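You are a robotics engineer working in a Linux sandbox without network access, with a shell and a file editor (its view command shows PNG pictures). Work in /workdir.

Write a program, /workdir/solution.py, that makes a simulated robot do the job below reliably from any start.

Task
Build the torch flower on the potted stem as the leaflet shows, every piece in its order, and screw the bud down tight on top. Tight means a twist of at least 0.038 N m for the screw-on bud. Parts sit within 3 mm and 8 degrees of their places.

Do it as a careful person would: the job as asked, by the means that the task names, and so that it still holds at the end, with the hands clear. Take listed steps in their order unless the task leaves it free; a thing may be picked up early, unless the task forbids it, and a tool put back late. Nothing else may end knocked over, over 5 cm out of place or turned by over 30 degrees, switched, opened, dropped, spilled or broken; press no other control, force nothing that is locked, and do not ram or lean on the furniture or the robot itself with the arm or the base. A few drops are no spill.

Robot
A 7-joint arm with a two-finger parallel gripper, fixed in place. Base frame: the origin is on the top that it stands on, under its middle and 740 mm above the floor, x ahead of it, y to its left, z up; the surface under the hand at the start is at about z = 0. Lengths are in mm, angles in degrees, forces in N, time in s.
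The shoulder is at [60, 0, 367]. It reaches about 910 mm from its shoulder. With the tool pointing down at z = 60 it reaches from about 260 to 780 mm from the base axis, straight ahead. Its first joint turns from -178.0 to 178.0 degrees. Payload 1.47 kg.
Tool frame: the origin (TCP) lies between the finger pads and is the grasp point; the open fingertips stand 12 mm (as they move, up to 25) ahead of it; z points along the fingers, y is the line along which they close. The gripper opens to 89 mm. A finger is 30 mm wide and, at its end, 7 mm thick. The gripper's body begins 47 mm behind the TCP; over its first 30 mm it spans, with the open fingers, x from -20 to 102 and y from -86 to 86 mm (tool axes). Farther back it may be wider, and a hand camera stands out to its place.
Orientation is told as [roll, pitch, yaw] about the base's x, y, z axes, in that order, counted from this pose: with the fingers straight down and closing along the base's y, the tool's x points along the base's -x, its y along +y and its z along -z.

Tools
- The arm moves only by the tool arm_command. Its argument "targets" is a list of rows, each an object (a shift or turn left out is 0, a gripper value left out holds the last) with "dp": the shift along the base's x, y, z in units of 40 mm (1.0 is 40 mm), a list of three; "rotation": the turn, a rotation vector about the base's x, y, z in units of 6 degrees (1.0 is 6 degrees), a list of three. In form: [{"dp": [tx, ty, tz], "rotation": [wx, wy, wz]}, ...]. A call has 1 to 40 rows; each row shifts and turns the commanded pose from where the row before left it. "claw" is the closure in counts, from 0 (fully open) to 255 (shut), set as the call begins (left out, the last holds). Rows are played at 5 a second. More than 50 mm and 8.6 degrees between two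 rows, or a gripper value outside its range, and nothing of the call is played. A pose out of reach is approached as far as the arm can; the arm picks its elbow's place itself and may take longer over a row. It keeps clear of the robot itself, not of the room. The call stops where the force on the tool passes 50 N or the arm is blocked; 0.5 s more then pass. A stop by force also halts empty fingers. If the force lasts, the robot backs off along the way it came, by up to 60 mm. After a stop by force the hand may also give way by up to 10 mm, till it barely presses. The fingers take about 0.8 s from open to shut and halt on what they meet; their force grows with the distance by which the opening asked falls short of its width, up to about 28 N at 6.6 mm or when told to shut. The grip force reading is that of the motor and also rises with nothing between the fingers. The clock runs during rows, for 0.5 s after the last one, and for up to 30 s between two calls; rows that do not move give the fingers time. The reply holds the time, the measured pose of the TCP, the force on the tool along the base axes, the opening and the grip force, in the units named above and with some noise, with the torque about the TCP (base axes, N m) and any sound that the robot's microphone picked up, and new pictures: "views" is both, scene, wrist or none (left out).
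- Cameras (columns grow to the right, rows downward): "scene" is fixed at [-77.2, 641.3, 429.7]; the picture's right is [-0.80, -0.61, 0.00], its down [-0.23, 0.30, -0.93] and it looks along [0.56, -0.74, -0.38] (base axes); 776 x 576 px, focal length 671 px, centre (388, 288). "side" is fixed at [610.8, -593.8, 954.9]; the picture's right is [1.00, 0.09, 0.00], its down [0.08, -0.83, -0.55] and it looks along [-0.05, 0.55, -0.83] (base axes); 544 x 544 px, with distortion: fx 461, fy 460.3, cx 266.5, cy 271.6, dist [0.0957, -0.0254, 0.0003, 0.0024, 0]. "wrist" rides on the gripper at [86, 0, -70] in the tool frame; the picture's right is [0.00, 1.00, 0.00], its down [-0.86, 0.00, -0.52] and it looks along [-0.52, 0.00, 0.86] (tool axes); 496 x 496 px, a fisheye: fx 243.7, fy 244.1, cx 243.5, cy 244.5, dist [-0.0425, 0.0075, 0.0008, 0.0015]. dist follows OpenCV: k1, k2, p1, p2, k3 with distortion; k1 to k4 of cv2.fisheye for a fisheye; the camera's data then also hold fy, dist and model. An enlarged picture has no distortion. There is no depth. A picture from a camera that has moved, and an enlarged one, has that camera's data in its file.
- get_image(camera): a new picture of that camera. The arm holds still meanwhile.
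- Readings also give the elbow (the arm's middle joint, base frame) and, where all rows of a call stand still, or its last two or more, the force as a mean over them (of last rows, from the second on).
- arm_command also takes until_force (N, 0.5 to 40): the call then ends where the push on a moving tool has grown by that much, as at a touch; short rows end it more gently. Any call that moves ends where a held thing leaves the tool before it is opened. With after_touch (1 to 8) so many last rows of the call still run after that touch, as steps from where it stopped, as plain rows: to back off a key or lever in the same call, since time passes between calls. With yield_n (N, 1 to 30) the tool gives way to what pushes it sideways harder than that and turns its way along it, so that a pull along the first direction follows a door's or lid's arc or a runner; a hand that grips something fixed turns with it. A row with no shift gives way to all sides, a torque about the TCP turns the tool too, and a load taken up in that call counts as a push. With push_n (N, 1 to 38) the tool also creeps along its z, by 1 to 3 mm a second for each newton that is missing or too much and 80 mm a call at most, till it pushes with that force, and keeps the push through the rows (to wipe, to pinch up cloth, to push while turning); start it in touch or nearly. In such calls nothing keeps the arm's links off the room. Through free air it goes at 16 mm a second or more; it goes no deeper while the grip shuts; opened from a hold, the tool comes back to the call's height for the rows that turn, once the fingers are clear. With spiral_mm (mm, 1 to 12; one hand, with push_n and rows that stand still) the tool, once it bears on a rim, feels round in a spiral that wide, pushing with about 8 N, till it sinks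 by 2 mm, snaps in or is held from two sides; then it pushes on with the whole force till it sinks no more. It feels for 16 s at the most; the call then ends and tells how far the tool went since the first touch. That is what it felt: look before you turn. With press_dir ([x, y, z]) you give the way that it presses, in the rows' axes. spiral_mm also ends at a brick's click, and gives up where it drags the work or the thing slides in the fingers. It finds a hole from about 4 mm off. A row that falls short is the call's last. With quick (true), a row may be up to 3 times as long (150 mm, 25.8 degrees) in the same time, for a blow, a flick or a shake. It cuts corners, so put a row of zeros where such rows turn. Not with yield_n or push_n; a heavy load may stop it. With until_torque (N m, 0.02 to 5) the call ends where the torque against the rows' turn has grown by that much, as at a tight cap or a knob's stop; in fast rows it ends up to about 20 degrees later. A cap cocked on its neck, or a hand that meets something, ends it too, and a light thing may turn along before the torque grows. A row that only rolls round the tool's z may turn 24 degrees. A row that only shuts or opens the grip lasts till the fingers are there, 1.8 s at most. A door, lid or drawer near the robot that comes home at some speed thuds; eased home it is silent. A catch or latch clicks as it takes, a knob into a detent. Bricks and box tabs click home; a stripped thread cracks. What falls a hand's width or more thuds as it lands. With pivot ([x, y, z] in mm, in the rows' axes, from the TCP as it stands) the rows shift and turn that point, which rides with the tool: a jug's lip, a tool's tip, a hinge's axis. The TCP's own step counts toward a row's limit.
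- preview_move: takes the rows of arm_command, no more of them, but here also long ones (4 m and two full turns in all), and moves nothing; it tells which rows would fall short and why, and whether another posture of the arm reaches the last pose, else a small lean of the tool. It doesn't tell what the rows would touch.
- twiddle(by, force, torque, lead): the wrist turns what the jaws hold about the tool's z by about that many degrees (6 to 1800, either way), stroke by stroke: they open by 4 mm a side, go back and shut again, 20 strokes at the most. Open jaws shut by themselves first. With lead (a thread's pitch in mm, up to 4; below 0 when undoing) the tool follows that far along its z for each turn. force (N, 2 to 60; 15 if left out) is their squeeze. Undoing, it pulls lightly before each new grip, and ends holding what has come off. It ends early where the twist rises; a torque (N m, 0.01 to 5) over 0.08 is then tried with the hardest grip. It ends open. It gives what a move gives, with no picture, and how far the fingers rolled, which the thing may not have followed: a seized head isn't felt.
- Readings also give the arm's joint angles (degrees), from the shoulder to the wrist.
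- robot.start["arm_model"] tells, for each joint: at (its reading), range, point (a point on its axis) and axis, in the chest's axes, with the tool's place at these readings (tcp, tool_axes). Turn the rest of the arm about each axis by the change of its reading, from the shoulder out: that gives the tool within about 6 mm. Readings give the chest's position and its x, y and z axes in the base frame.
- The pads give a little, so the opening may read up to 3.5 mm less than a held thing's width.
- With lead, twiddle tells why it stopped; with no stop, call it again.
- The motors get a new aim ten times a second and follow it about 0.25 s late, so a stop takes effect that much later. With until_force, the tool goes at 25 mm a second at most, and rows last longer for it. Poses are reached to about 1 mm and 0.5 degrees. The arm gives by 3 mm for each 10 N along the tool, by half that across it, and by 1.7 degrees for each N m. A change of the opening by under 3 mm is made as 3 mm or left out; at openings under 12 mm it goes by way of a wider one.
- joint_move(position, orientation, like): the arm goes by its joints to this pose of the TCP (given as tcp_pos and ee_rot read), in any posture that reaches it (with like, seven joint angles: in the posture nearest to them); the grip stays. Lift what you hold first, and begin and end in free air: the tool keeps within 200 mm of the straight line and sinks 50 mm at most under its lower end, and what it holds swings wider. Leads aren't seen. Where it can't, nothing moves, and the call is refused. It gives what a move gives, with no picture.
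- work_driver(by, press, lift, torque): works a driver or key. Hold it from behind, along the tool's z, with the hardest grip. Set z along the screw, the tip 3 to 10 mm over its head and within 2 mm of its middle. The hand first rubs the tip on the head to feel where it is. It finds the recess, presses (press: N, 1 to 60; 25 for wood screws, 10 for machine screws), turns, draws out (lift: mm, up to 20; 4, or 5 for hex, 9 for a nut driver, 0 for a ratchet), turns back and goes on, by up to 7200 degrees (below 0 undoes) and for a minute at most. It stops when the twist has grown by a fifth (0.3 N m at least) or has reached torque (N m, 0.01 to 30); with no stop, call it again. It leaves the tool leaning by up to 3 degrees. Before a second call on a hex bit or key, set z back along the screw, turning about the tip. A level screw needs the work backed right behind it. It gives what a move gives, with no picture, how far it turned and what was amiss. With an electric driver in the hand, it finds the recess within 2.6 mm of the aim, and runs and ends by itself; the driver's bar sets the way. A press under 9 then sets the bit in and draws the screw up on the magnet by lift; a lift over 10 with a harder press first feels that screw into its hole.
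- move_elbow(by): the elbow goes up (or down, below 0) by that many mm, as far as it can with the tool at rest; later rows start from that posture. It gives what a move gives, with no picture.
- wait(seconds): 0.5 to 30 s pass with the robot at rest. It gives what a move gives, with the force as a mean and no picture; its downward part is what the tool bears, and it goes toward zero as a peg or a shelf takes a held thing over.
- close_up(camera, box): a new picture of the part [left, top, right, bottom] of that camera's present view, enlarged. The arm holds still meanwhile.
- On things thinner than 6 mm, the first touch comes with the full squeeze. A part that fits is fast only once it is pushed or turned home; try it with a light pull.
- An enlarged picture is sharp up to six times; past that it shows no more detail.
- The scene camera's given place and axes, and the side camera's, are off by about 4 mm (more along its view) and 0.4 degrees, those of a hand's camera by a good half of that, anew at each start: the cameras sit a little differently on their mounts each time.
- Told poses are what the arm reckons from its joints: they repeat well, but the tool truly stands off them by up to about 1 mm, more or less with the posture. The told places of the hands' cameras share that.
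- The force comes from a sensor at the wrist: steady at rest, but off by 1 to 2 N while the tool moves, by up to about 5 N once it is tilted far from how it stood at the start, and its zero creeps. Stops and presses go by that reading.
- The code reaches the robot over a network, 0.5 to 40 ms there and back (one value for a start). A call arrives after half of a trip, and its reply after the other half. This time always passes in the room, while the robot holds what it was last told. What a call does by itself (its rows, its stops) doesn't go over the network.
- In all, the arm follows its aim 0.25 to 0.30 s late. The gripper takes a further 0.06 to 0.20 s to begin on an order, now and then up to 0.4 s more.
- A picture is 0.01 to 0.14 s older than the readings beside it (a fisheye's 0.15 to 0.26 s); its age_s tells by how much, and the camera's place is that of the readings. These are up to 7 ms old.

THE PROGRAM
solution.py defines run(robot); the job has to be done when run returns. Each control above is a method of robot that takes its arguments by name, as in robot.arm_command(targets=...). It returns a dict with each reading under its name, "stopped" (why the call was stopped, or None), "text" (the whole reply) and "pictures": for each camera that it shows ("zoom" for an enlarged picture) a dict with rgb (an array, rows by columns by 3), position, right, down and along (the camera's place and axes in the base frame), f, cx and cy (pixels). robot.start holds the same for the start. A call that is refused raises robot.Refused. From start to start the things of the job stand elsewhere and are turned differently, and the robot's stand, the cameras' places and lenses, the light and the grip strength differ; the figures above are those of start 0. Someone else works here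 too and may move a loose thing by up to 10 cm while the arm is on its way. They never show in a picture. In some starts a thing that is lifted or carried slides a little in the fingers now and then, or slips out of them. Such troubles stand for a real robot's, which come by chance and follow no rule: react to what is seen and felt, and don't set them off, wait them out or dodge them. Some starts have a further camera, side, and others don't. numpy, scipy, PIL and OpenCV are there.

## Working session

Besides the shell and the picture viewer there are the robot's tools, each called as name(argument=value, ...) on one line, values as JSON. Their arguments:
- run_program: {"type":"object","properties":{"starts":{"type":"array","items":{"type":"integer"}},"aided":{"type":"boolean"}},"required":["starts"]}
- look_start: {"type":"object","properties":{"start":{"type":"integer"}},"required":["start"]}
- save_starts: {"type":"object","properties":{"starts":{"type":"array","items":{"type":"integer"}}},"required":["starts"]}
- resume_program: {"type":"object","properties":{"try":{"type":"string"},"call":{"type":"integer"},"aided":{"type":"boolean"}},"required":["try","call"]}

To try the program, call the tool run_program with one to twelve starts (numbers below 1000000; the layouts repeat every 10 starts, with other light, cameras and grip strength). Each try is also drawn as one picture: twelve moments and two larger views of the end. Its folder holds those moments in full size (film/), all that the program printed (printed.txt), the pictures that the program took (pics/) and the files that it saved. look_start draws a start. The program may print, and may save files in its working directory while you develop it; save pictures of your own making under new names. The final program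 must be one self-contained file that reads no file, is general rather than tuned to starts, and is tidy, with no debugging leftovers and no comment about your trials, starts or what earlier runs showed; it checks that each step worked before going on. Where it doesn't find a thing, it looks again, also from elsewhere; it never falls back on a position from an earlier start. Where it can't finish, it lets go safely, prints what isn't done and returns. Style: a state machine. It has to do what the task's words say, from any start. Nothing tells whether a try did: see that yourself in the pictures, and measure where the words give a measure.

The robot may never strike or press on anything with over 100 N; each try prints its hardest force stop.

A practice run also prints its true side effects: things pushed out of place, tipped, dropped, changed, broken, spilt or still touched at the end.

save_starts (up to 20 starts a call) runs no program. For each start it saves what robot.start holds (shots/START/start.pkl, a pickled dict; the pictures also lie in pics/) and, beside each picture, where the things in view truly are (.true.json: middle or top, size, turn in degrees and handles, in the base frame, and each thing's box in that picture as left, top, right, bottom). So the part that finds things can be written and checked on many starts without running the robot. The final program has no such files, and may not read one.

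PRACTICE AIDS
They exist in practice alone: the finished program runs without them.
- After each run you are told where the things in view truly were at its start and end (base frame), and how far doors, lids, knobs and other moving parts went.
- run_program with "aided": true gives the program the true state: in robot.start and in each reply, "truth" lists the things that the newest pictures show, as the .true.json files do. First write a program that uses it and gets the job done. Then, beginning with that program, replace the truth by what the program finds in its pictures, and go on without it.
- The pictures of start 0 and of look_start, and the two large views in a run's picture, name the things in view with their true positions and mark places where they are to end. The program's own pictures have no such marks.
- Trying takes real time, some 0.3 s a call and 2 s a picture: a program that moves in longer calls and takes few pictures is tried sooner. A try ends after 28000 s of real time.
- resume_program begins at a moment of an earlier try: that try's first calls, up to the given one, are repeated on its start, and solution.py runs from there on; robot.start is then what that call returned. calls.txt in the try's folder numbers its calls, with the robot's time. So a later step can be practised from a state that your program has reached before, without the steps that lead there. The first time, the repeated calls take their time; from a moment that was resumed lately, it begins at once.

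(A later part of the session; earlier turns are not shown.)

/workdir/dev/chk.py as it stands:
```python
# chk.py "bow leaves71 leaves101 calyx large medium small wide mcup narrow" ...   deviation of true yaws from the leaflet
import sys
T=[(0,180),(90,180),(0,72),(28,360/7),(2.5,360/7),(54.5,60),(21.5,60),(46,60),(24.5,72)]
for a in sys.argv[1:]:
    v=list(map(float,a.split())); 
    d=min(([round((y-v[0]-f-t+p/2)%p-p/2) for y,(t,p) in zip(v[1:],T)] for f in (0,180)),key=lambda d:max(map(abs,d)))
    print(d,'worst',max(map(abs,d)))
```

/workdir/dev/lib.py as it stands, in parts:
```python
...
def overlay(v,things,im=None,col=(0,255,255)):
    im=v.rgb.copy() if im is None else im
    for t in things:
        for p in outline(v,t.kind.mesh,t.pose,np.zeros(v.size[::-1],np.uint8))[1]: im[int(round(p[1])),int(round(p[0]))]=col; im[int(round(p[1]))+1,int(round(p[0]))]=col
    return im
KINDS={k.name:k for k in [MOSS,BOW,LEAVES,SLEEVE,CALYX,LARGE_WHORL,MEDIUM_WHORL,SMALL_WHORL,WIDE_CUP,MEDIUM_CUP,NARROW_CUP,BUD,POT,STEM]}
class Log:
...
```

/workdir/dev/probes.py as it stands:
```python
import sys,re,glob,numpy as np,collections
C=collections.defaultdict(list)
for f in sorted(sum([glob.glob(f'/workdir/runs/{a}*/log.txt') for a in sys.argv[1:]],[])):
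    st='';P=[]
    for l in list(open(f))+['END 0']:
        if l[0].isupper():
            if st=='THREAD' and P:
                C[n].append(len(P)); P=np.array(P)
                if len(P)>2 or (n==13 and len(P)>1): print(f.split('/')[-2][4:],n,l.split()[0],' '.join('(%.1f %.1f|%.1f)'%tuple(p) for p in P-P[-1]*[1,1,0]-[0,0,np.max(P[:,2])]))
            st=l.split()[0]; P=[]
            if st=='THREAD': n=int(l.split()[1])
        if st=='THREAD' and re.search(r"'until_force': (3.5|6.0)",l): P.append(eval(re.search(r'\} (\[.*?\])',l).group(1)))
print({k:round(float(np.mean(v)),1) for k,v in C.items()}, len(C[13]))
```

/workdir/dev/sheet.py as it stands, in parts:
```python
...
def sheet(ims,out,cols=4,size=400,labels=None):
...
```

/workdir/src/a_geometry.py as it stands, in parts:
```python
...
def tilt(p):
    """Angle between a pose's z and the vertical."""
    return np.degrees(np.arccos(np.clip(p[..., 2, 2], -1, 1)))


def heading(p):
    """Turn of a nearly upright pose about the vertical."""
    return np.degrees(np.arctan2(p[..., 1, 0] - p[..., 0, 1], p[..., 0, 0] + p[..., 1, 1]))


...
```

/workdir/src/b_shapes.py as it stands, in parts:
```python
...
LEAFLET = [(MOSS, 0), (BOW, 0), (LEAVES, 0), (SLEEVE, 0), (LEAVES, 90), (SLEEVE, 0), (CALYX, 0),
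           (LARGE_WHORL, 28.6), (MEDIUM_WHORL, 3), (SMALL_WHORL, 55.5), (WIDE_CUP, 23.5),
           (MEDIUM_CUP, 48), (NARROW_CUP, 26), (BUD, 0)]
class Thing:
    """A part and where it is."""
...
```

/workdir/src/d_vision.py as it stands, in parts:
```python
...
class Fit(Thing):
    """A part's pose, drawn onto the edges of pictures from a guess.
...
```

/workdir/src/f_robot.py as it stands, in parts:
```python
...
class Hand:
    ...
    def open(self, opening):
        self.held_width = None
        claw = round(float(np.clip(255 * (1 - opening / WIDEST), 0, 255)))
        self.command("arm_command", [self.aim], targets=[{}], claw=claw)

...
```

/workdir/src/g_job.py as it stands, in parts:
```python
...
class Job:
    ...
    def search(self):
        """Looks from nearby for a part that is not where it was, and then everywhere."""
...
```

run_program(starts=[108,109,110,111])

```text
start 108: the program ran to its end; ended at 1132 s after 824 calls; force stops 0; side effects: none; picture: runs/044_start108/film.png
truly, at the start (base frame, mm): weighted stem pot middle [417.0, 282.0, 118.0], turned 7.0 degrees; moss disc middle [55.0, 235.0, 23.0], turned 0.0 degrees; ribbon bow middle [257.0, 329.0, 14.0], turned -37.0 degrees; leaf pair middle [75.0, 440.0, 26.0], turned 0.0 degrees; stem sleeve middle [189.0, 417.0, 26.0], turned 148.0 degrees; leaf pair middle [75.0, 375.0, 26.0], turned 0.0 degrees; stem sleeve middle [258.0, 239.0, 8.0], turned 101.0 degrees; calyx middle [137.0, 305.0, 24.0], turned 0.0 degrees; large whorl middle [726.0, 418.0, 26.0], turned 0.0 degrees; medium whorl middle [509.0, 405.0, 18.0], turned 7.0 degrees; small whorl middle [735.0, 285.0, 29.0], turned 0.0 degrees; wide petal cup middle [625.0, 310.0, 35.0],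 turned 0.0 degrees; medium petal cup middle [575.0, 234.0, 35.0], turned -81.0 degrees; narrow petal cup middle [717.0, 165.0, 16.0], turned -8.0 degrees; screw-on bud middle [267.0, 414.0, 12.0], turned -123.0 degrees; greenery board middle [115.0, 335.0, 13.0], turned 0.0 degrees
truly, at the end (base frame, mm): weighted stem pot middle [416.0, 285.0, 118.0], turned -4.0 degrees; moss disc middle [417.0, 284.0, 46.0], turned -50.0 degrees; ribbon bow middle [415.0, 283.0, 57.0], turned 137.0 degrees; leaf pair middle [417.0, 285.0, 71.0], turned 142.0 degrees; stem sleeve middle [417.0, 284.0, 85.0], turned -19.0 degrees; leaf pair middle [416.0, 285.0, 101.0], turned 52.0 degrees; stem sleeve middle [417.0, 284.0, 114.0], turned 27.0 degrees; calyx middle [414.0, 284.0, 128.0], turned -147.0 degrees; large whorl middle [417.0, 281.0, 142.0], turned -87.0 degrees; medium whorl middle [416.0, 287.0, 157.0], turned 93.0 degrees; small whorl middle [416.0, 285.0, 176.0], turned 16.0 degrees; wide petal cup middle [416.0, 285.0, 196.0], turned 163.0 degrees; medium petal cup middle [416.0, 285.0, 212.0], turned -109.0 degrees; narrow petal cup middle [415.0, 285.0, 227.0], turned 166.0 degrees; screw-on bud middle [416.0, 285.0, 254.0], turned 128.0 degrees; greenery board middle [115.0, 335.0, 13.0], turned 0.0 degrees
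The flower is built; the bud was tightened with 0.098 N m.
0:survey choose reach pick carry thread release inspect; 2:choose reach pick carry thread release inspect adjust release inspect; 12:choose reach pick carry thread release inspect adjust release inspect; 13:choose reach pick carry thread release inspect screw regrip stroke regrip stroke regrip stroke regrip stroke regrip stroke regrip stroke regrip stroke regrip stroke regrip stroke regrip stroke regrip tighten regrip tighten regrip tighten inspect done finish

start 109: the program ran to its end; ended at 1085 s after 767 calls; force stops 0; side effects: none; picture: runs/044_start109/film.png
truly, at the start (base frame, mm): weighted stem pot middle [341.0, -368.0, 118.0], turned 123.0 degrees; moss disc middle [684.0, -199.0, 23.0], turned 165.0 degrees; ribbon bow middle [419.0, -375.0, 6.0], turned -96.0 degrees; leaf pair middle [611.0, -391.0, 26.0], turned 165.0 degrees; stem sleeve middle [567.0, -428.0, 6.0], turned 165.0 degrees; leaf pair middle [590.0, -312.0, 26.0], turned -7.0 degrees; stem sleeve middle [518.0, -379.0, 26.0], turned -111.0 degrees; calyx middle [518.0, -117.0, 24.0], turned 148.0 degrees; large whorl middle [-26.0, -418.0, 26.0], turned 180.0 degrees; medium whorl middle [114.0, -423.0, 26.0], turned 180.0 degrees; small whorl middle [-35.0, -285.0, 29.0], turned 180.0 degrees; wide petal cup middle [61.0, -273.0, 35.0], turned -1.0 degrees; medium petal cup middle [140.0, -245.0, 35.0], turned -180.0 degrees; narrow petal cup middle [94.0, -158.0, 17.0], turned 146.0 degrees; screw-on bud middle [523.0, -229.0, 30.0], turned -35.0 degrees; torch flower leaflet middle [48.0, -598.0, 133.0], turned 179.0 degrees
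truly, at the end (base frame, mm): weighted stem pot middle [344.0, -368.0, 118.0], turned 120.0 degrees; moss disc middle [344.0, -368.0, 46.0], turned 10.0 degrees; ribbon bow middle [341.0, -368.0, 57.0], turned -104.0 degrees; leaf pair middle [344.0, -369.0, 101.0], turned -15.0 degrees; stem sleeve middle [343.0, -368.0, 114.0], turned -149.0 degrees; leaf pair middle [344.0, -368.0, 71.0], turned -104.0 degrees; stem sleeve middle [343.0, -368.0, 85.0], turned 124.0 degrees; calyx middle [344.0, -371.0, 128.0], turned -69.0 degrees; large whorl middle [341.0, -367.0, 142.0], turned 156.0 degrees; medium whorl middle [346.0, -367.0, 157.0], turned 28.0 degrees; small whorl middle [343.0, -367.0, 176.0], turned 131.0 degrees; wide petal cup middle [343.0, -368.0, 196.0], turned 37.0 degrees; medium petal cup middle [343.0, -368.0, 212.0], turned -180.0 degrees; narrow petal cup middle [343.0, -369.0, 227.0], turned -114.0 degrees; screw-on bud middle [344.0, -368.0, 254.0], turned -15.0 degrees; greenery board middle [600.0, -280.0, 13.0], turned 165.0 degrees
The flower is built; the bud was tightened with 0.105 N m.
0:survey choose reach pick carry thread release inspect; 5:choose reach search choose reach pick carry thread release inspect; 13:choose reach pick carry thread release inspect screw regrip stroke regrip stroke regrip stroke regrip stroke regrip stroke regrip stroke regrip stroke regrip stroke regrip stroke regrip stroke regrip tighten regrip tighten regrip tighten inspect done finish

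start 110: the program ran to its end; ended at 1140 s after 804 calls; force stops 0; side effects: none; picture: runs/044_start110/film.png
truly, at the start (base frame, mm): weighted stem pot middle [515.0, -67.0, 118.0], turned -132.0 degrees; moss disc middle [239.0, 92.0, 23.0], turned -37.0 degrees; ribbon bow middle [278.0, 160.0, 24.0], turned -37.0 degrees; leaf pair middle [425.0, 272.0, 17.0], turned -98.0 degrees; stem sleeve middle [413.0, 87.0, 26.0], turned -160.0 degrees; leaf pair middle [358.0, 188.0, 27.0], turned -40.0 degrees; stem sleeve middle [266.0, 298.0, 8.0], turned 90.0 degrees; calyx middle [334.0, 300.0, 24.0], turned 139.0 degrees; large whorl middle [815.0, -237.0, 26.0], turned -46.0 degrees; medium whorl middle [722.0, -132.0, 26.0], turned -46.0 degrees; small whorl middle [726.0, -336.0, 29.0], turned -46.0 degrees; wide petal cup middle [667.0, -239.0, 35.0], turned -46.0 degrees; medium petal cup middle [576.0, -237.0, 35.0], turned -46.0 degrees; narrow petal cup middle [551.0, -329.0, 17.0], turned -73.0 degrees; screw-on bud middle [451.0, 24.0, 12.0], turned -36.0 degrees; greenery board middle [347.0, 136.0, 13.0], turned -37.0 degrees
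truly, at the end (base frame, mm): weighted stem pot middle [519.0, -68.0, 118.0], turned -151.0 degrees; moss disc middle [520.0, -69.0, 46.0], turned -25.0 degrees; ribbon bow middle [518.0, -65.0, 57.0], turned 26.0 degrees; leaf pair middle [520.0, -68.0, 71.0], turned -154.0 degrees; stem sleeve middle [519.0, -68.0, 85.0], turned 50.0 degrees; leaf pair middle [519.0, -69.0, 101.0], turned 117.0 degrees; stem sleeve middle [520.0, -68.0, 114.0], turned 124.0 degrees; calyx middle [522.0, -70.0, 128.0], turned -48.0 degrees; large whorl middle [522.0, -66.0, 142.0], turned 53.0 degrees; medium whorl middle [522.0, -70.0, 157.0], turned -23.0 degrees; small whorl middle [520.0, -69.0, 176.0], turned 140.0 degrees; wide petal cup middle [519.0, -68.0, 196.0], turned 47.0 degrees; medium petal cup middle [519.0, -68.0, 212.0], turned -49.0 degrees; narrow petal cup middle [520.0, -69.0, 227.0], turned -95.0 degrees; screw-on bud middle [519.0, -68.0, 254.0], turned 48.0 degrees; greenery board middle [347.0, 136.0, 13.0], turned -37.0 degrees
The flower is built; the bud was tightened with 0.080 N m.
0:survey choose reach pick carry thread release inspect; 12:choose reach pick carry thread release inspect adjust release inspect; 13:choose reach pick set_down search choose reach pick carry thread release inspect screw regrip stroke regrip stroke regrip stroke regrip stroke regrip stroke regrip stroke regrip stroke regrip stroke regrip stroke regrip stroke regrip tighten regrip tighten regrip tighten inspect done finish

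start 111: the program ran to its end; ended at 1167 s after 877 calls; force stops 0; side effects: none; picture: runs/044_start111/film.png
truly, at the start (base frame, mm): weighted stem pot middle [445.0, -64.0, 118.0], turned -27.0 degrees; moss disc middle [165.0, 133.0, 23.0], turned -45.0 degrees; ribbon bow middle [304.0, 283.0, 24.0], turned -95.0 degrees; leaf pair middle [245.0, -24.0, 11.0], turned -36.0 degrees; stem sleeve middle [382.0, 78.0, 6.0], turned -135.0 degrees; leaf pair middle [277.0, 218.0, 26.0], turned -45.0 degrees; stem sleeve middle [439.0, 195.0, 26.0], turned -95.0 degrees; calyx middle [272.0, 124.0, 24.0], turned -45.0 degrees; large whorl middle [809.0, -218.0, 26.0], turned -45.0 degrees; medium whorl middle [713.0, -115.0, 26.0], turned -45.0 degrees; small whorl middle [721.0, -318.0, 29.0], turned -45.0 degrees; wide petal cup middle [645.0, -262.0, 35.0], turned -154.0 degrees; medium petal cup middle [569.0, -223.0, 35.0], turned -45.0 degrees; narrow petal cup middle [593.0, -372.0, 17.0], turned -119.0 degrees; screw-on bud middle [467.0, 142.0, 14.0], turned -22.0 degrees
truly, at the end (base frame, mm): weighted stem pot middle [448.0, -60.0, 118.0], turned -31.0 degrees; moss disc middle [447.0, -60.0, 46.0], turned -79.0 degrees; ribbon bow middle [446.0, -61.0, 57.0], turned 116.0 degrees; leaf pair middle [448.0, -61.0, 101.0], turned -154.0 degrees; stem sleeve middle [448.0, -61.0, 114.0], turned 50.0 degrees; leaf pair middle [448.0, -60.0, 71.0], turned 117.0 degrees; stem sleeve middle [448.0, -60.0, 85.0], turned -164.0 degrees; calyx middle [448.0, -63.0, 128.0], turned -101.0 degrees; large whorl middle [450.0, -58.0, 142.0], turned 42.0 degrees; medium whorl middle [449.0, -58.0, 157.0], turned 69.0 degrees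; small whorl middle [448.0, -60.0, 176.0], turned -66.0 degrees; wide petal cup middle [448.0, -61.0, 196.0], turned -163.0 degrees; medium petal cup middle [448.0, -61.0, 212.0], turned -19.0 degrees; narrow petal cup middle [448.0, -59.0, 227.0], turned 69.0 degrees; screw-on bud middle [448.0, -60.0, 254.0], turned -80.0 degrees; greenery board middle [278.0, 161.0, 13.0], turned -45.0 degrees
The flower is built; the bud was tightened with 0.070 N m.
0:survey choose reach pick carry thread release inspect; 2:choose reach pick carry thread release inspect adjust release inspect; 6:choose reach pick carry thread release inspect adjust release inspect; 12:choose reach pick carry thread release inspect adjust release inspect; 13:choose reach pick carry thread release inspect screw regrip stroke regrip stroke regrip stroke regrip stroke regrip stroke regrip stroke regrip stroke regrip stroke regrip stroke regrip stroke regrip tighten regrip tighten inspect done finish
```

```bash
cd /workdir && python dev/chk.py "137 142 52 -147 -87 93 16 163 -109 166" "-104 -104 -15 -69 156 28 131 37 -180 -114" "26 -154 117 -48 53 -23 140 47 -49 -95" "116 117 -154 -101 42 69 -66 -163 -19 69"; grep -h STACK runs/044_start108/log.txt | cut -c1-330; python dev/lg.py 044_start108 "CHOOSE 1 " "CHOOSE 3" | grep -v "     off" | cut -c1-150; python dev/probes.py 042 043 044 | tail -14 | cut -c1-150
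```

```text
[5, 5, 4, 5, 5, 4, 4, 8, 4] worst 8
[0, -1, -1, 1, 1, 0, 0, -2, 2] worst 2
[0, 1, -2, -1, 0, 0, 0, -1, -2] worst 2
[1, 0, -1, 1, 2, 4, 0, -1, 0] worst 4
STACK [('ribbon bow', 0.0), ('leaf pair', 0.2), ('leaf pair', 0.8), ('calyx', 0.5), ('large whorl', 0.1), ('medium whorl', 0.2), ('small whorl', -0.4), ('wide petal cup', -1.4), ('medium petal cup', 2.1), ('narrow petal cup', -0.5)]

CHOOSE 1 ribbon bow
  plan cost 7.5 lean 38 wtilt 23 contact 9.5 drop 51 brush 0.0 width 21.0 pick [263.3,328.6,35.1] |REACH
  fit#118 ribbon bow 0.57 moved [-0.1,-0.1,0.0] 0.8deg |PICK |CARRY
  fit#121 ribbon bow 0.66 moved [3.3,-1.4,4.7] 9.3deg
  fit#135 stem 0.90 moved [0.0,0.2,-0.1] 0.0deg |THREAD
   c166 168s arm_c {14,uf3.5} [420.2,280.8,251.5] F [-0.5,-0.6,1.7] T -0.07 w 13.6 ! row 13: force
  fit#136 ribbon bow 0.81 moved [0.4,0.5,-0.6] 0.8deg
CHOOSE 2 leaf pair
  plan cost 7.0 lean 62 wtilt 62 contact 6.2 drop 0 brush 0.0 width 16 pick [66.4,442.9,46.7] |REACH
   !REFUSED joint_move {like: [116.4,29.3,-0.0,97.1,-42.3,101.0,142.0],[27.3,453.2,287.0]} it found no way there; nothing moved
  fit#137 leaf pair 0.98 moved [-0.4,-0.5,-0.1] 0.1deg |PICK |CARRY
  fit#139 leaf pair 0.99 moved [1.3,-1.3,-1.3] 10.2deg
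  fit#140 stem 0.89 moved [0.1,-0.0,0.0] 0.0deg |THREAD
   c201 226s arm_c {14,uf3.5} [424.3,277.4,253.7] F [-0.5,-0.5,2.1] T -0.11 w 14.7 ! row 14: force
   c204 229s arm_c {4,uf3.5} [424.1,277.5,253.3] F [-0.9,-0.7,0.8] T -0.14 w 14.7 ! row 4: force
   c208 233s arm_c {9,uf5} [424.1,277.0,246.6] F [-0.8,-1.2,1.0] T -0.1 w 14.7 ! row 3: force
  fit#141 leaf pair 0.95 moved [-0.8,-2.4,-0.0] 8.9deg |ADJUST
  fit#165 leaf pair 0.84 moved [-1.3,1.7,1.4] 9.5deg
  plan cost 6.7 lean 62 wtilt 62 contact 6.2 drop 0 brush 0.0 width 16 pick [425.3,276.4,92.2] |RELEASE |INSPECT
  fit#174 leaf pair 0.94 moved [-0.9,-1.3,-0.1] 0.4deg
start108 12 RELEASE (-0.8 -0.1|0.0) (-1.1 -0.2|-0.4) (-1.1 -0.6|-1.1) (-0.5 -0.7|-1.3) (0.3 -0.3|-1.0) (-0.5 -0.3|-1.4) (-0.6 -0.6|-1.5) (-0.9 0.1|-1.
start109 0 RELEASE (-0.3 -0.5|0.0) (0.3 0.0|-0.2) (0.0 0.0|-5.0)
start109 3 RELEASE (0.4 -0.3|0.0) (0.6 -0.3|0.0) (0.0 0.0|-4.0)
start109 8 RELEASE (0.2 -1.1|0.0) (-0.2 -1.2|0.0) (-0.2 -1.3|-0.1) (-0.9 -0.4|0.0) (-0.6 -0.7|-0.3) (0.0 0.0|-6.6)
start109 10 RELEASE (-0.1 -0.5|0.0) (-0.6 -0.4|-0.5) (-0.4 -0.1|-0.5) (0.0 0.0|-5.3)
start110 11 RELEASE (0.9 0.2|0.0) (0.7 0.2|-0.5) (0.9 0.7|-0.4) (0.9 0.5|-0.3) (0.0 0.0|-4.8)
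start110 12 RELEASE (-1.0 1.1|0.0) (-0.5 0.8|-0.1) (-1.3 0.4|-0.1) (-1.1 0.5|0.0) (0.3 0.9|-0.5) (-0.2 0.2|-0.8) (-0.2 0.3|-0.9) (-0.2 0.2|-0.8) (0.3 
start111 2 RELEASE (-0.7 -1.2|-0.1) (-0.8 -0.8|-0.2) (-0.4 -0.7|-0.3) (-0.5 -0.5|-0.1) (0.1 -1.1|0.0) (-0.5 -0.9|0.0) (-0.4 -1.2|-0.1) (-0.7 -1.2|-0.1
start111 4 RELEASE (0.9 0.1|0.0) (0.8 0.5|-10.4) (0.0 0.0|-14.6)
start111 9 RELEASE (0.4 -0.1|0.0) (0.8 -0.1|0.0) (0.0 0.0|-5.8)
start111 10 RELEASE (-0.2 -0.1|-0.3) (-0.1 0.2|-0.1) (0.2 0.4|-0.2) (0.1 0.4|0.0) (0.1 -0.4|-0.1) (0.1 0.1|-0.5) (0.0 0.0|-3.0)
start111 12 RELEASE (-0.6 -0.4|0.0) (-1.4 -0.2|-0.1) (-0.5 -0.7|-1.0) (-0.4 -0.6|-1.3) (0.2 -0.5|-1.3) (-0.6 -1.0|-1.6) (0.2 -0.3|-1.5) (0.0 -0.6|-1.7
start111 13 RELEASE (0.2 0.1|-0.9) (0.8 -0.7|0.0) (-0.2 0.3|-1.4) (0.0 0.0|-4.8)
{0: 1.4, 1: 1.7, 2: 5.1, 3: 1.6, 4: 3.2, 5: 1.5, 6: 2.5, 7: 1.5, 8: 1.7, 9: 2.2, 10: 3.8, 11: 2.8, 12: 6.8, 13: 1.7} 12
```

```bash
cd /workdir && cat > dev/t57.py <<'EOF'
exec(open('/workdir/dev/lib.py').read())
L=Log(sys.argv[1]); n=int(sys.argv[2]); kind=LEAFLET[n][0]
I=[(i,f) for i,f in enumerate(L.fits) if f['state']=='inspect']
best={}
for i,f in I:
    k=tuple(f['views'])
    if k not in best or f['match']>best[k][1]['match']: best[k]=(i,f)
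own=[b for b in best.values() if b[1]['n']==n][-1][1]; p=own['pose']; ims=[]; lab=[]
for k,(i,f) in best.items():
    if n<=f['n']<=n+int(sys.argv[3]):
        above_=[Thing(KINDS[g['kind']],g['pose']) for m in range(n+1,f['n']) for _,g in [[b for b in best.values() if b[1]['n']==m][-1]]]+[Thing(KINDS[f['kind']],f['pose'])]*(f['n']>n)
        V=[L[j] for j in k]; r=Fit(kind,p,V,4,(3,3,12,0.8,0.8,3),above_)
        print(i,f['n'],f['kind'],f"{heading(f['pose']):.1f}",'| refit',f'{r.match:.2f} yaw {heading(r.pose):.1f} tilt {tilt(r.pose):.1f}')
        ims+=[overlay(v,[r]) for v in V]; lab+=[f"{i} {f['kind']}"]*2
sheet(ims[:6],'/workdir/v/a.png',3,400,lab[:6])
EOF
python dev/t57.py 044_start108 1 4; grep -h "tighten\|TIGHT" runs/044_start108/log.txt | wc -l
```

```text
136 1 ribbon bow 151.7 | refit 0.81 yaw 151.7 tilt 0.7
141 2 leaf pair 160.6 | refit 0.87 yaw 151.9 tilt 0.3
174 2 leaf pair 151.9 | refit 0.78 yaw 146.3 tilt 0.2
227 3 stem sleeve -159.8 | refit 0.87 yaw 146.7 tilt 0.9
232 4 leaf pair 62.5 | refit 0.43 yaw 145.8 tilt 1.0
251 5 stem sleeve -59.2 | refit 0.76 yaw 146.6 tilt 1.2
3
```

View /workdir/v/a.png

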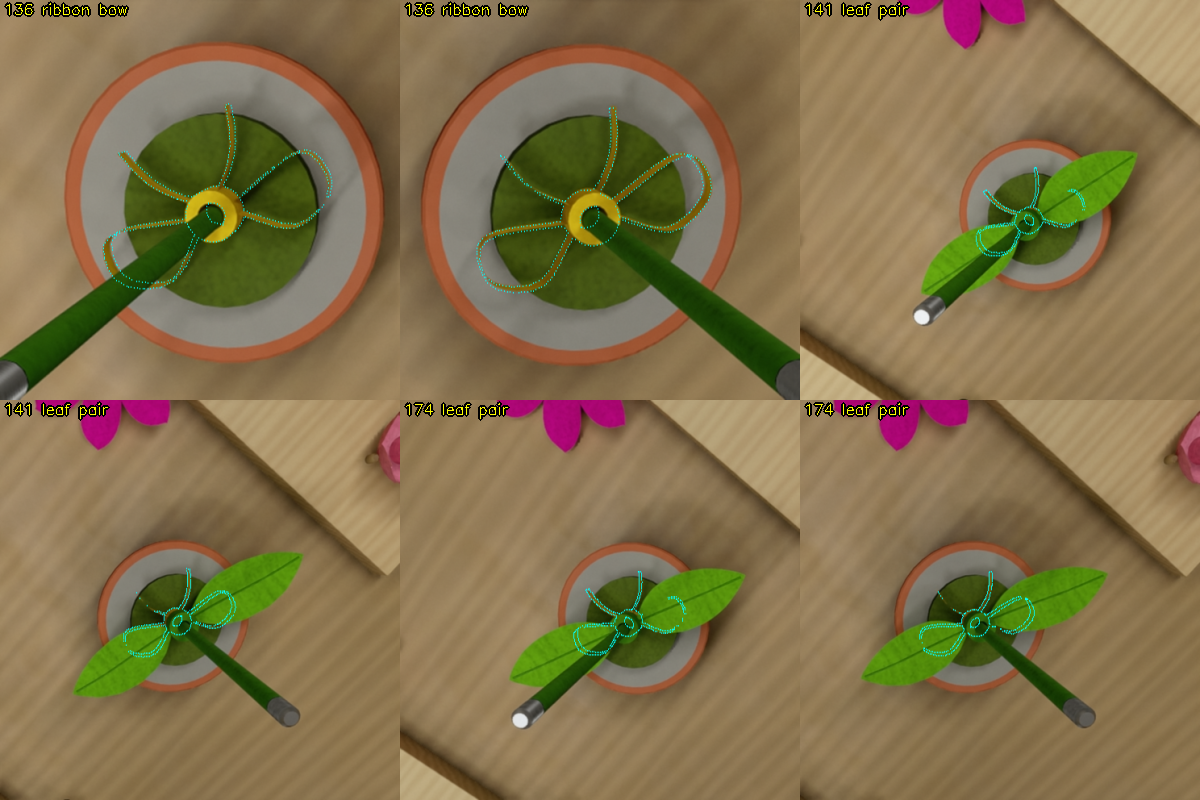

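```bash
cd /workdir && cat > dev/drag.py <<'EOF'
import pickle,glob,sys,numpy as np
N={'adj':0,'put':0}
for r in sorted(sum([glob.glob(f'/workdir/runs/{a}*/log.pkl') for a in sys.argv[1:]],[])):
    d=pickle.load(open(r,'rb')); last=None; states=set()
    for i,v in enumerate(d['views']):
        states.add(v['state'])
        if v['state']!='inspect' or not v['truth'] or d['views'][i+1 if i+1<len(d['views']) else i]['state']=='inspect': continue
        pot=[u for u in v['truth'] if 'pot' in u['name']]
        if not pot: continue
        T={(u['name'][:6]+str(round(u['centre'][2]/8))):u['yaw'] for u in v['truth'] if 'board' not in u['name'] and 'sleeve' not in u['name'] and np.hypot(*(np.array(u['centre'][:2])-pot[0]['centre'][:2]))<10}
        if last and 'regrip' not in states:
            D={k:round((T[k]-last[k]+180)%360-180) for k in T if k in last}
            kind='adj' if 'adjust' in states else 'put'; N[kind]+=1
            big=[k for k in D if abs(D[k])>=3]
            if len(big)>(kind=='adj'): print(r.split('/')[-2],i,kind,' '.join(f'{k[:5]}:{x}' for k,x in D.items()))
        last=T; states=set()
print(N)
EOF
python dev/drag.py 026 027 028 029 03 041
```

```text
028_start64 180 put weigh:0 moss :0 ribbo:0 leaf :1 leaf :0 calyx:0 large:0 mediu:0 small:0 wide :0 mediu:0 narro:-3
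029_start65 188 put weigh:0 moss :0 ribbo:0 leaf :6 leaf :3
030_start60 179 put weigh:0 moss :0 ribbo:0 leaf :-1 leaf :0 calyx:0 large:0 mediu:0 small:0 wide :0 mediu:0 narro:7
030_start69 122 put weigh:0 moss :-1 ribbo:-7
031_start76 210 put weigh:0 moss :0 ribbo:0 leaf :0 leaf :0 calyx:2 large:2 mediu:5
034_start81 179 put weigh:0 moss :0 ribbo:0 leaf :0 leaf :0 calyx:1 large:1 mediu:3
035_start84 192 put weigh:-1 moss :-1 ribbo:-1 leaf :-1 leaf :0 calyx:-1 large:0 mediu:-1 small:-1 wide :-1 mediu:-3 narro:-10
035_start85 168 adj weigh:0 moss :0 ribbo:0 leaf :0 leaf :0 calyx:1 large:1 mediu:1 small:3 wide :3 mediu:3
041_start84 636 put weigh:-2 moss :-3 ribbo:-3 leaf :-4 leaf :-3 calyx:-4 large:-4 mediu:-3 small:-4 wide :-9 mediu:-15 narro:-40 screw:-6
041_start87 490 put weigh:1 moss :1 ribbo:1 leaf :1 leaf :1 calyx:2 large:3 mediu:2 small:0 wide :-2 mediu:-13 narro:-18 screw:0
{'adj': 34, 'put': 330}
```

```bash
cd /workdir && python dev/probes.py 042 043 044 | awk 'NF>16' | cut -c1-330; python dev/lg.py 044_start111 "CHOOSE 12" "CHOOSE 13" | grep -v "     off" | cut -c1-130 | head -40
```

```text
start102 2 RELEASE (-0.7 1.6|0.0) (0.6 -0.2|-10.8) (0.5 0.6|-10.5) (0.3 0.1|-10.5) (0.3 0.4|-10.5) (0.2 0.1|-10.8) (0.2 0.3|-10.6) (0.3 0.2|-10.7) (0.1 0.2|-10.6) (0.3 0.1|-10.5) (0.0 0.2|-10.7) (0.3 0.4|-10.6) (0.4 0.2|-11.0) (0.2 0.3|-10.6) (0.1 0.3|-10.6) (0.0 0.0|-10.6)
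start102 6 RELEASE (0.3 -0.2|-0.3) (-0.1 -0.4|-0.1) (0.1 0.0|-0.3) (0.1 0.1|0.0) (-0.4 -0.3|-0.1) (0.4 0.1|0.0) (0.1 0.1|-0.1) (-0.2 0.6|0.0) (-0.1 0.0|-0.1) (-0.3 -0.3|0.0) (-0.4 -0.3|-0.1) (-0.1 0.1|0.0) (-0.3 -0.3|-0.2) (-0.4 -0.2|-0.1) (0.2 0.1|0.0) (0.0 0.0|-0.1)
start104 10 RELEASE (0.3 0.4|-0.6) (0.2 0.5|0.0) (0.0 0.1|-10.3) (0.0 0.2|-10.4) (0.0 0.1|-10.6) (-0.2 0.1|-10.3) (-0.1 0.1|-10.6) (0.0 0.0|-13.7)
start104 11 RELEASE (0.5 0.0|0.0) (-0.2 0.6|-10.7) (0.5 0.1|-10.7) (-0.2 0.3|-10.5) (0.0 0.2|-10.5) (0.2 -0.1|-10.7) (0.0 0.2|-10.9) (0.0 0.2|-10.5) (0.1 0.1|-10.7) (-0.1 -0.2|-10.7) (0.0 0.0|-13.6)
start105 2 RELEASE (0.1 -2.1|0.0) (0.9 -1.0|-0.1) (3.3 -1.3|-0.4) (2.2 -2.9|0.0) (-0.6 0.3|-10.8) (-0.6 0.5|-14.8) (-0.6 0.4|-15.0) (-0.9 0.3|-15.0) (-0.9 0.6|-15.2) (-0.9 0.2|-15.1) (-0.9 0.4|-15.2) (-1.1 -0.2|-15.2) (-0.9 0.0|-15.3) (-0.5 0.0|-15.7) (-0.7 -0.2|-16.1) (0.0 0.0|-16.6)
start105 9 RELEASE (-0.3 0.5|-0.5) (0.6 1.0|0.0) (0.3 -0.3|-10.8) (0.3 0.1|-10.9) (-0.2 0.2|-11.0) (0.1 0.5|-10.9) (0.3 0.4|-10.6) (0.4 0.3|-10.9) (0.0 0.0|-15.6)
start105 12 RELEASE (-0.8 1.3|0.0) (-0.6 1.0|-0.2) (-0.5 0.6|-0.6) (-0.5 0.4|-0.5) (-0.9 0.9|-0.6) (-0.8 0.9|-0.9) (-1.2 0.2|-1.4) (-1.4 -0.8|-2.0) (-0.6 0.0|-2.0) (-0.1 0.4|-1.8) (0.2 0.9|-2.0) (0.2 0.2|-2.0) (0.0 0.0|-2.2) (-0.9 0.4|-2.1) (-0.9 -0.1|-2.1) (0.0 0.0|-2.2)
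start106 4 RELEASE (3.1 -1.9|-0.2) (2.0 -1.0|-0.3) (1.8 -1.5|-0.3) (4.0 -1.7|-0.2) (1.2 -3.8|-0.3) (3.5 -0.2|-0.2) (3.2 -3.6|-0.3) (2.6 0.5|0.0) (2.5 -2.6|-0.3) (0.6 -2.2|-0.4) (1.4 -4.6|-0.4) (4.9 1.0|-0.2) (-0.1 -3.4|-0.2) (2.1 -6.2|-0.3) (0.0 0.0|-16.8)
start107 10 RELEASE (-0.6 0.4|-0.1) (-1.2 0.8|0.0) (-0.4 0.8|-0.5) (-0.4 0.8|-0.5) (-0.2 0.6|-0.5) (-0.3 0.7|-0.5) (-0.2 0.6|-0.7) (-0.2 0.7|-0.4) (-0.2 0.5|-0.7) (-0.2 0.7|-0.8) (-0.2 0.7|-0.7) (0.1 0.2|-0.7) (-0.1 0.4|-0.9) (0.1 0.4|-1.2) (0.0 0.4|-1.0) (0.0 0.0|-1.2)
start108 4 RELEASE (-0.4 -0.1|-0.4) (-0.4 0.2|-0.2) (0.3 0.5|0.0) (0.4 0.3|0.0) (-0.1 -0.2|-0.2) (-0.2 0.1|-0.4) (-0.4 0.6|-0.4) (0.0 0.0|-6.0)
start108 12 RELEASE (-0.8 -0.1|0.0) (-1.1 -0.2|-0.4) (-1.1 -0.6|-1.1) (-0.5 -0.7|-1.3) (0.3 -0.3|-1.0) (-0.5 -0.3|-1.4) (-0.6 -0.6|-1.5) (-0.9 0.1|-1.8) (0.1 0.6|-1.2) (-0.8 0.2|-1.5) (-0.5 -0.6|-1.6) (0.1 0.1|-1.5) (0.1 -0.1|-1.7) (-0.6 -0.5|-1.7) (0.1 0.1|-1.5) (0.0 0.0|-1.9)
start110 12 RELEASE (-1.0 1.1|0.0) (-0.5 0.8|-0.1) (-1.3 0.4|-0.1) (-1.1 0.5|0.0) (0.3 0.9|-0.5) (-0.2 0.2|-0.8) (-0.2 0.3|-0.9) (-0.2 0.2|-0.8) (0.3 -0.2|-1.2) (-0.2 0.3|-1.1) (-0.3 0.7|-1.1) (0.3 -0.1|-1.2) (0.5 -0.5|-1.4) (-0.3 0.0|-1.2) (-0.2 0.1|-1.1) (0.0 0.0|-1.3)
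start111 2 RELEASE (-0.7 -1.2|-0.1) (-0.8 -0.8|-0.2) (-0.4 -0.7|-0.3) (-0.5 -0.5|-0.1) (0.1 -1.1|0.0) (-0.5 -0.9|0.0) (-0.4 -1.2|-0.1) (-0.7 -1.2|-0.1) (-0.5 -0.8|-0.3) (-0.3 -1.2|-0.1) (-0.2 -0.7|-0.1) (-0.6 -0.6|-0.1) (-0.5 -0.7|-0.1) (-0.3 -0.4|0.0) (-0.6 -0.6|0.0) (0.0 0.0|-0.1)
start111 10 RELEASE (-0.2 -0.1|-0.3) (-0.1 0.2|-0.1) (0.2 0.4|-0.2) (0.1 0.4|0.0) (0.1 -0.4|-0.1) (0.1 0.1|-0.5) (0.0 0.0|-3.0)
start111 12 RELEASE (-0.6 -0.4|0.0) (-1.4 -0.2|-0.1) (-0.5 -0.7|-1.0) (-0.4 -0.6|-1.3) (0.2 -0.5|-1.3) (-0.6 -1.0|-1.6) (0.2 -0.3|-1.5) (0.0 -0.6|-1.7) (0.1 0.2|-1.4) (-0.2 0.2|-1.8) (0.5 -0.3|-1.7) (-0.1 -0.6|-1.5) (-0.2 -0.2|-1.5) (-0.2 -0.4|-1.8) (-0.2 -0.1|-1.7) (0.0 0.0|-1.8)
{0: 1.4, 1: 1.7, 2: 5.1, 3: 1.6, 4: 3.2, 5: 1.5, 6: 2.5, 7: 1.5, 8: 1.7, 9: 2.2, 10: 3.8, 11: 2.8, 12: 6.8, 13: 1.7} 12

CHOOSE 12 narrow petal cup
  plan cost 4.6 lean 30 wtilt 29 contact 11.0 drop 0 brush 0.0 width 40 pick [591.2,-371.4,39.4] |REACH
  fit#352 narrow petal cup 0.88 moved [-0.4,-0.0,-0.7] 3.3deg |PICK |CARRY
  fit#355 narrow petal cup 0.84 moved [3.0,2.9,3.4] 2.6deg
  fit#369 stem 0.93 moved [-0.1,-0.1,-0.3] 0.0deg |THREAD
   c611 804s arm_c {14,uf3.5} [447.0,-62.1,263.8] F [0.3,-0.8,0.0] T -0.01 w 37.2 ! row 14: force
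   c614 807s arm_c {5,uf3.5} [446.2,-61.9,263.7] F [0.8,-0.3,-0.4] T 0.0 w 36.9 ! row 5: force
   c617 810s arm_c {5,uf3.5} [447.1,-62.4,262.8] F [0.9,-0.8,0.2] T -0.02 w 36.4 ! row 5: force
   c620 813s arm_c {4,uf3.5} [447.2,-62.3,262.5] F [0.6,-0.9,1.0] T -0.01 w 36.4 ! row 4: force
   c623 816s arm_c {4,uf3.5} [447.8,-62.2,262.5] F [0.8,-1.1,1.3] T -0.01 w 35.9 ! row 4: force
   c626 819s arm_c {4,uf3.5} [447.0,-62.7,262.2] F [0.6,-0.6,0.3] T 0.0 w 35.9 ! row 4: force
   c629 822s arm_c {4,uf3.5} [447.8,-62.0,262.3] F [0.7,-0.9,1.0] T 0.0 w 35.9 ! row 4: force
   c632 825s arm_c {4,uf3.5} [447.6,-62.3,262.1] F [0.5,-1.0,0.3] T -0.01 w 35.9 ! row 4: force
   c635 828s arm_c {4,uf3.5} [447.7,-61.5,262.4] F [0.8,-0.9,0.7] T -0.02 w 35.9 ! row 4: force
   c638 831s arm_c {4,uf3.5} [447.4,-61.5,262.0] F [0.6,-1.1,0.8] T -0.01 w 35.9 ! row 4: force
   c641 834s arm_c {4,uf3.5} [448.1,-62.0,262.1] F [0.9,-0.8,0.6] T -0.02 w 35.9 ! row 4: force
   c644 837s arm_c {4,uf3.5} [447.5,-62.3,262.3] F [0.8,-0.7,0.5] T 0.0 w 35.9 ! row 4: force
   c647 840s arm_c {4,uf3.5} [447.4,-61.9,262.3] F [0.7,-0.7,0.7] T -0.01 w 35.9 ! row 4: force
   c650 843s arm_c {4,uf3.5} [447.4,-62.1,262.0] F [0.7,-0.7,0.5] T 0.01 w 35.9 ! row 4: force
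   c653 846s arm_c {4,uf3.5} [447.4,-61.8,262.1] F [0.6,-0.5,0.7] T 0.01 w 35.9 ! row 4: force
   c656 850s arm_c {4,uf3.5} [447.6,-61.7,262.0] F [0.8,-0.3,0.9] T 0.01 w 35.9 ! row 4: force
  fit#370 narrow petal cup 0.91 moved [0.2,0.6,-0.5] 8.0deg |ADJUST
  fit#371 narrow petal cup 0.93 moved [-0.3,-0.4,0.1] 3.7deg
  plan cost 5.8 lean 20 wtilt 20 contact 7.4 drop 0 brush 0.0 width 40 pick [448.4,-65.0,255.5] |RELEASE |INSPECT
  fit#373 narrow petal cup 0.92 moved [-0.2,1.2,-0.3] 1.5deg
```

```bash
cd /workdir && cat > dev/probes2.py <<'EOF'
import re,sys,glob
for f in sorted(sum([glob.glob(f'/workdir/runs/{a}*/log.txt') for a in sys.argv[1:]],[])):
    st=None;Z=[];prev=''
    for l in open(f):
        if l[0].isupper():
            if st and len(Z)>5: print(f.split('/')[-2][4:],st,'tilt',tl,'|',' '.join(Z))
            st=l.split()[1] if l.startswith('THREAD') else None; Z=[]
        elif st and l.startswith('     off') and 'until_force' in prev and '!' in prev:
            b=eval(re.search(r'base (\[.*?\])',l)[1]); Z.append(f'{b[2]-237:.1f}'); tl=l.split()[-1]
        prev=l
EOF
python dev/probes2.py 042 043 044; python dev/lg.py 042_start102 "CHOOSE 2 " "CHOOSE 3" | grep -v "     off\|row 4" | cut -c1-130;  python dev/lg.py 042_start102 "CHOOSE 6 " "CHOOSE 7" | grep -v "     off\|row [34]" | cut -c1-130
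```

```text
start102 2 tilt 0.2 | 1.2 -9.9 -9.6 -9.6 -9.6 -9.9 -9.7 -9.8 -9.7 -9.6 -9.8 -9.7 -10.1 -9.7 -9.7 -9.7
start102 6 tilt 0.2 | -11.9 -11.7 -11.9 -11.6 -11.7 -11.6 -11.7 -11.6 -11.7 -11.6 -11.7 -11.6 -11.8 -11.7 -11.6 -11.7
start104 10 tilt 0.2 | -3.6 -3.0 -13.2 -13.3 -13.5 -13.2 -13.5
start104 11 tilt 0.1 | -3.0 -13.7 -13.7 -13.5 -13.5 -13.7 -13.9 -13.5 -13.7 -13.7
start105 2 tilt 0.2 | 1.1 1.5 1.0 1.6 -9.2 -13.2 -13.4 -13.4 -13.6 -13.5 -13.6 -13.6 -13.7 -14.1 -14.5
start105 9 tilt 0.2 | -1.7 -1.2 -12.1 -12.2 -12.3 -12.2 -11.9 -12.2
start105 12 tilt 0.2 | -11.1 -11.3 -11.7 -11.6 -11.7 -12.0 -12.5 -13.1 -13.1 -12.9 -13.1 -13.1 -13.3 -13.2 -13.2 -13.3
start106 4 tilt 0.2 | -1.1 -1.0 -1.2 -1.1 -1.2 -1.0 -0.7 -0.6 -1.1 -1.3 -1.3 -0.9 -1.2 -1.0
start107 10 tilt 0.2 | -12.5 -12.4 -12.9 -12.9 -12.9 -12.9 -13.1 -12.8 -13.1 -13.2 -13.1 -13.1 -13.3 -13.6 -13.4 -13.6
start108 4 tilt 0.1 | -11.5 -11.3 -11.1 -11.1 -11.3 -11.5 -11.5
start108 12 tilt 0.2 | -10.8 -11.2 -11.9 -12.1 -11.8 -12.2 -12.3 -12.6 -12.0 -12.3 -12.4 -12.3 -12.5 -12.5 -12.3 -12.7
start110 12 tilt 0.1 | -11.5 -11.6 -11.6 -11.5 -12.0 -12.3 -12.4 -12.3 -12.7 -12.6 -12.6 -12.7 -12.9 -12.7 -12.6 -12.8
start111 2 tilt 0.3 | -13.9 -14.0 -14.1 -13.9 -13.8 -13.8 -13.9 -13.9 -14.1 -13.9 -13.9 -13.9 -13.9 -13.8 -13.8 -13.9
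start111 10 tilt 0.1 | -13.6 -13.4 -13.5 -13.3 -13.4 -13.8
start111 12 tilt 0.1 | -12.3 -12.4 -13.3 -13.6 -13.6 -13.9 -13.8 -14.0 -13.7 -14.1 -14.0 -13.8 -13.8 -14.1 -14.0 -14.1

CHOOSE 2 leaf pair
  plan cost 7.7 lean 62 wtilt 62 contact 6.2 drop 0 brush 0.0 width 16 pick [38.2,378.5,46.4] |REACH
  fit#127 leaf pair 0.94 moved [1.1,-1.7,-0.1] 0.6deg |PICK |CARRY
  fit#128 leaf pair 0.97 moved [-0.1,0.2,-0.1] 6.3deg
  fit#129 stem 0.89 moved [-0.3,-0.1,-0.1] 0.0deg |THREAD
   c234 259s arm_c {14,uf3.5} [388.7,291.6,266.4] F [0.0,-0.4,-0.3] T 0.0 w 14.8 ! row 5: force
  fit#130 leaf pair 0.87 moved [-0.3,0.4,-0.3] 4.4deg
   c238 263s arm_c {14,uf3.5} [390.0,289.8,255.6] F [0.1,0.0,-1.1] T 0.03 w 14.8 ! row 11: force
   c262 287s arm_c {7,uf3.5} [389.7,290.1,255.9] F [0.1,-0.3,0.4] T 0.04 w 14.8 ! row 5: force
   c265 290s arm_c {7,uf3.5} [389.4,290.2,255.7] F [0.3,-0.5,0.5] T 0.03 w 14.8 ! row 5: force
   c277 302s arm_c {7,uf3.5} [389.5,290.3,255.8] F [0.4,-0.5,0.2] T -0.01 w 14.8 ! row 5: force
   c280 305s arm_c {7,uf3.5} [389.4,290.0,255.8] F [0.3,-0.1,0.0] T 0.02 w 14.8 ! row 5: force
  fit#131 leaf pair 0.95 moved [-0.4,0.0,-0.3] 8.3deg |ADJUST
  fit#140 leaf pair 0.76 moved [-1.5,2.7,1.1] 12.2deg
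  plan cost 7.0 lean 62 wtilt 62 contact 5.9 drop 0 brush 0.0 width 16 pick [385.0,294.1,93.4] |RELEASE |INSPECT
  fit#164 leaf pair 0.94 moved [0.6,0.4,-0.6] 0.2deg

CHOOSE 6 calyx
  plan cost 15.1 lean 38 wtilt 38 contact 2.2 drop 0 brush 1.0 width 16 pick [89.7,316.4,51.7] |REACH
  fit#178 calyx 0.95 moved [1.3,-1.7,-0.0] 0.5deg |PICK |CARRY
   !REFUSED joint_move {[423.9,308.9,296.3]} it found no way there; nothing moved
  fit#179 calyx 1.00 moved [-0.5,0.3,-0.0] 8.3deg
  fit#198 stem 0.82 moved [2.3,0.3,-0.1] 0.0deg |THREAD
   c420 538s arm_c {14,uf3.5} [398.5,280.6,259.1] F [0.5,-0.2,1.2] T -0.01 w 14.8 ! row 13: force
   c447 565s arm_c {5,uf3.5} [397.9,280.5,259.4] F [0.8,-0.9,1.4] T -0.05 w 14.8 ! row 5: force
  fit#229 calyx 0.89 moved [1.2,-0.1,0.2] 3.5deg |ADJUST
  fit#230 calyx 0.84 moved [0.4,-0.0,-0.2] 6.9deg
  plan cost 13.4 lean 38 wtilt 38 contact 2.2 drop 0 brush 1.0 width 16 pick [397.1,281.3,157.4] |RELEASE |INSPECT
  fit#262 calyx 0.92 moved [0.4,-0.1,-0.6] 0.7deg
```

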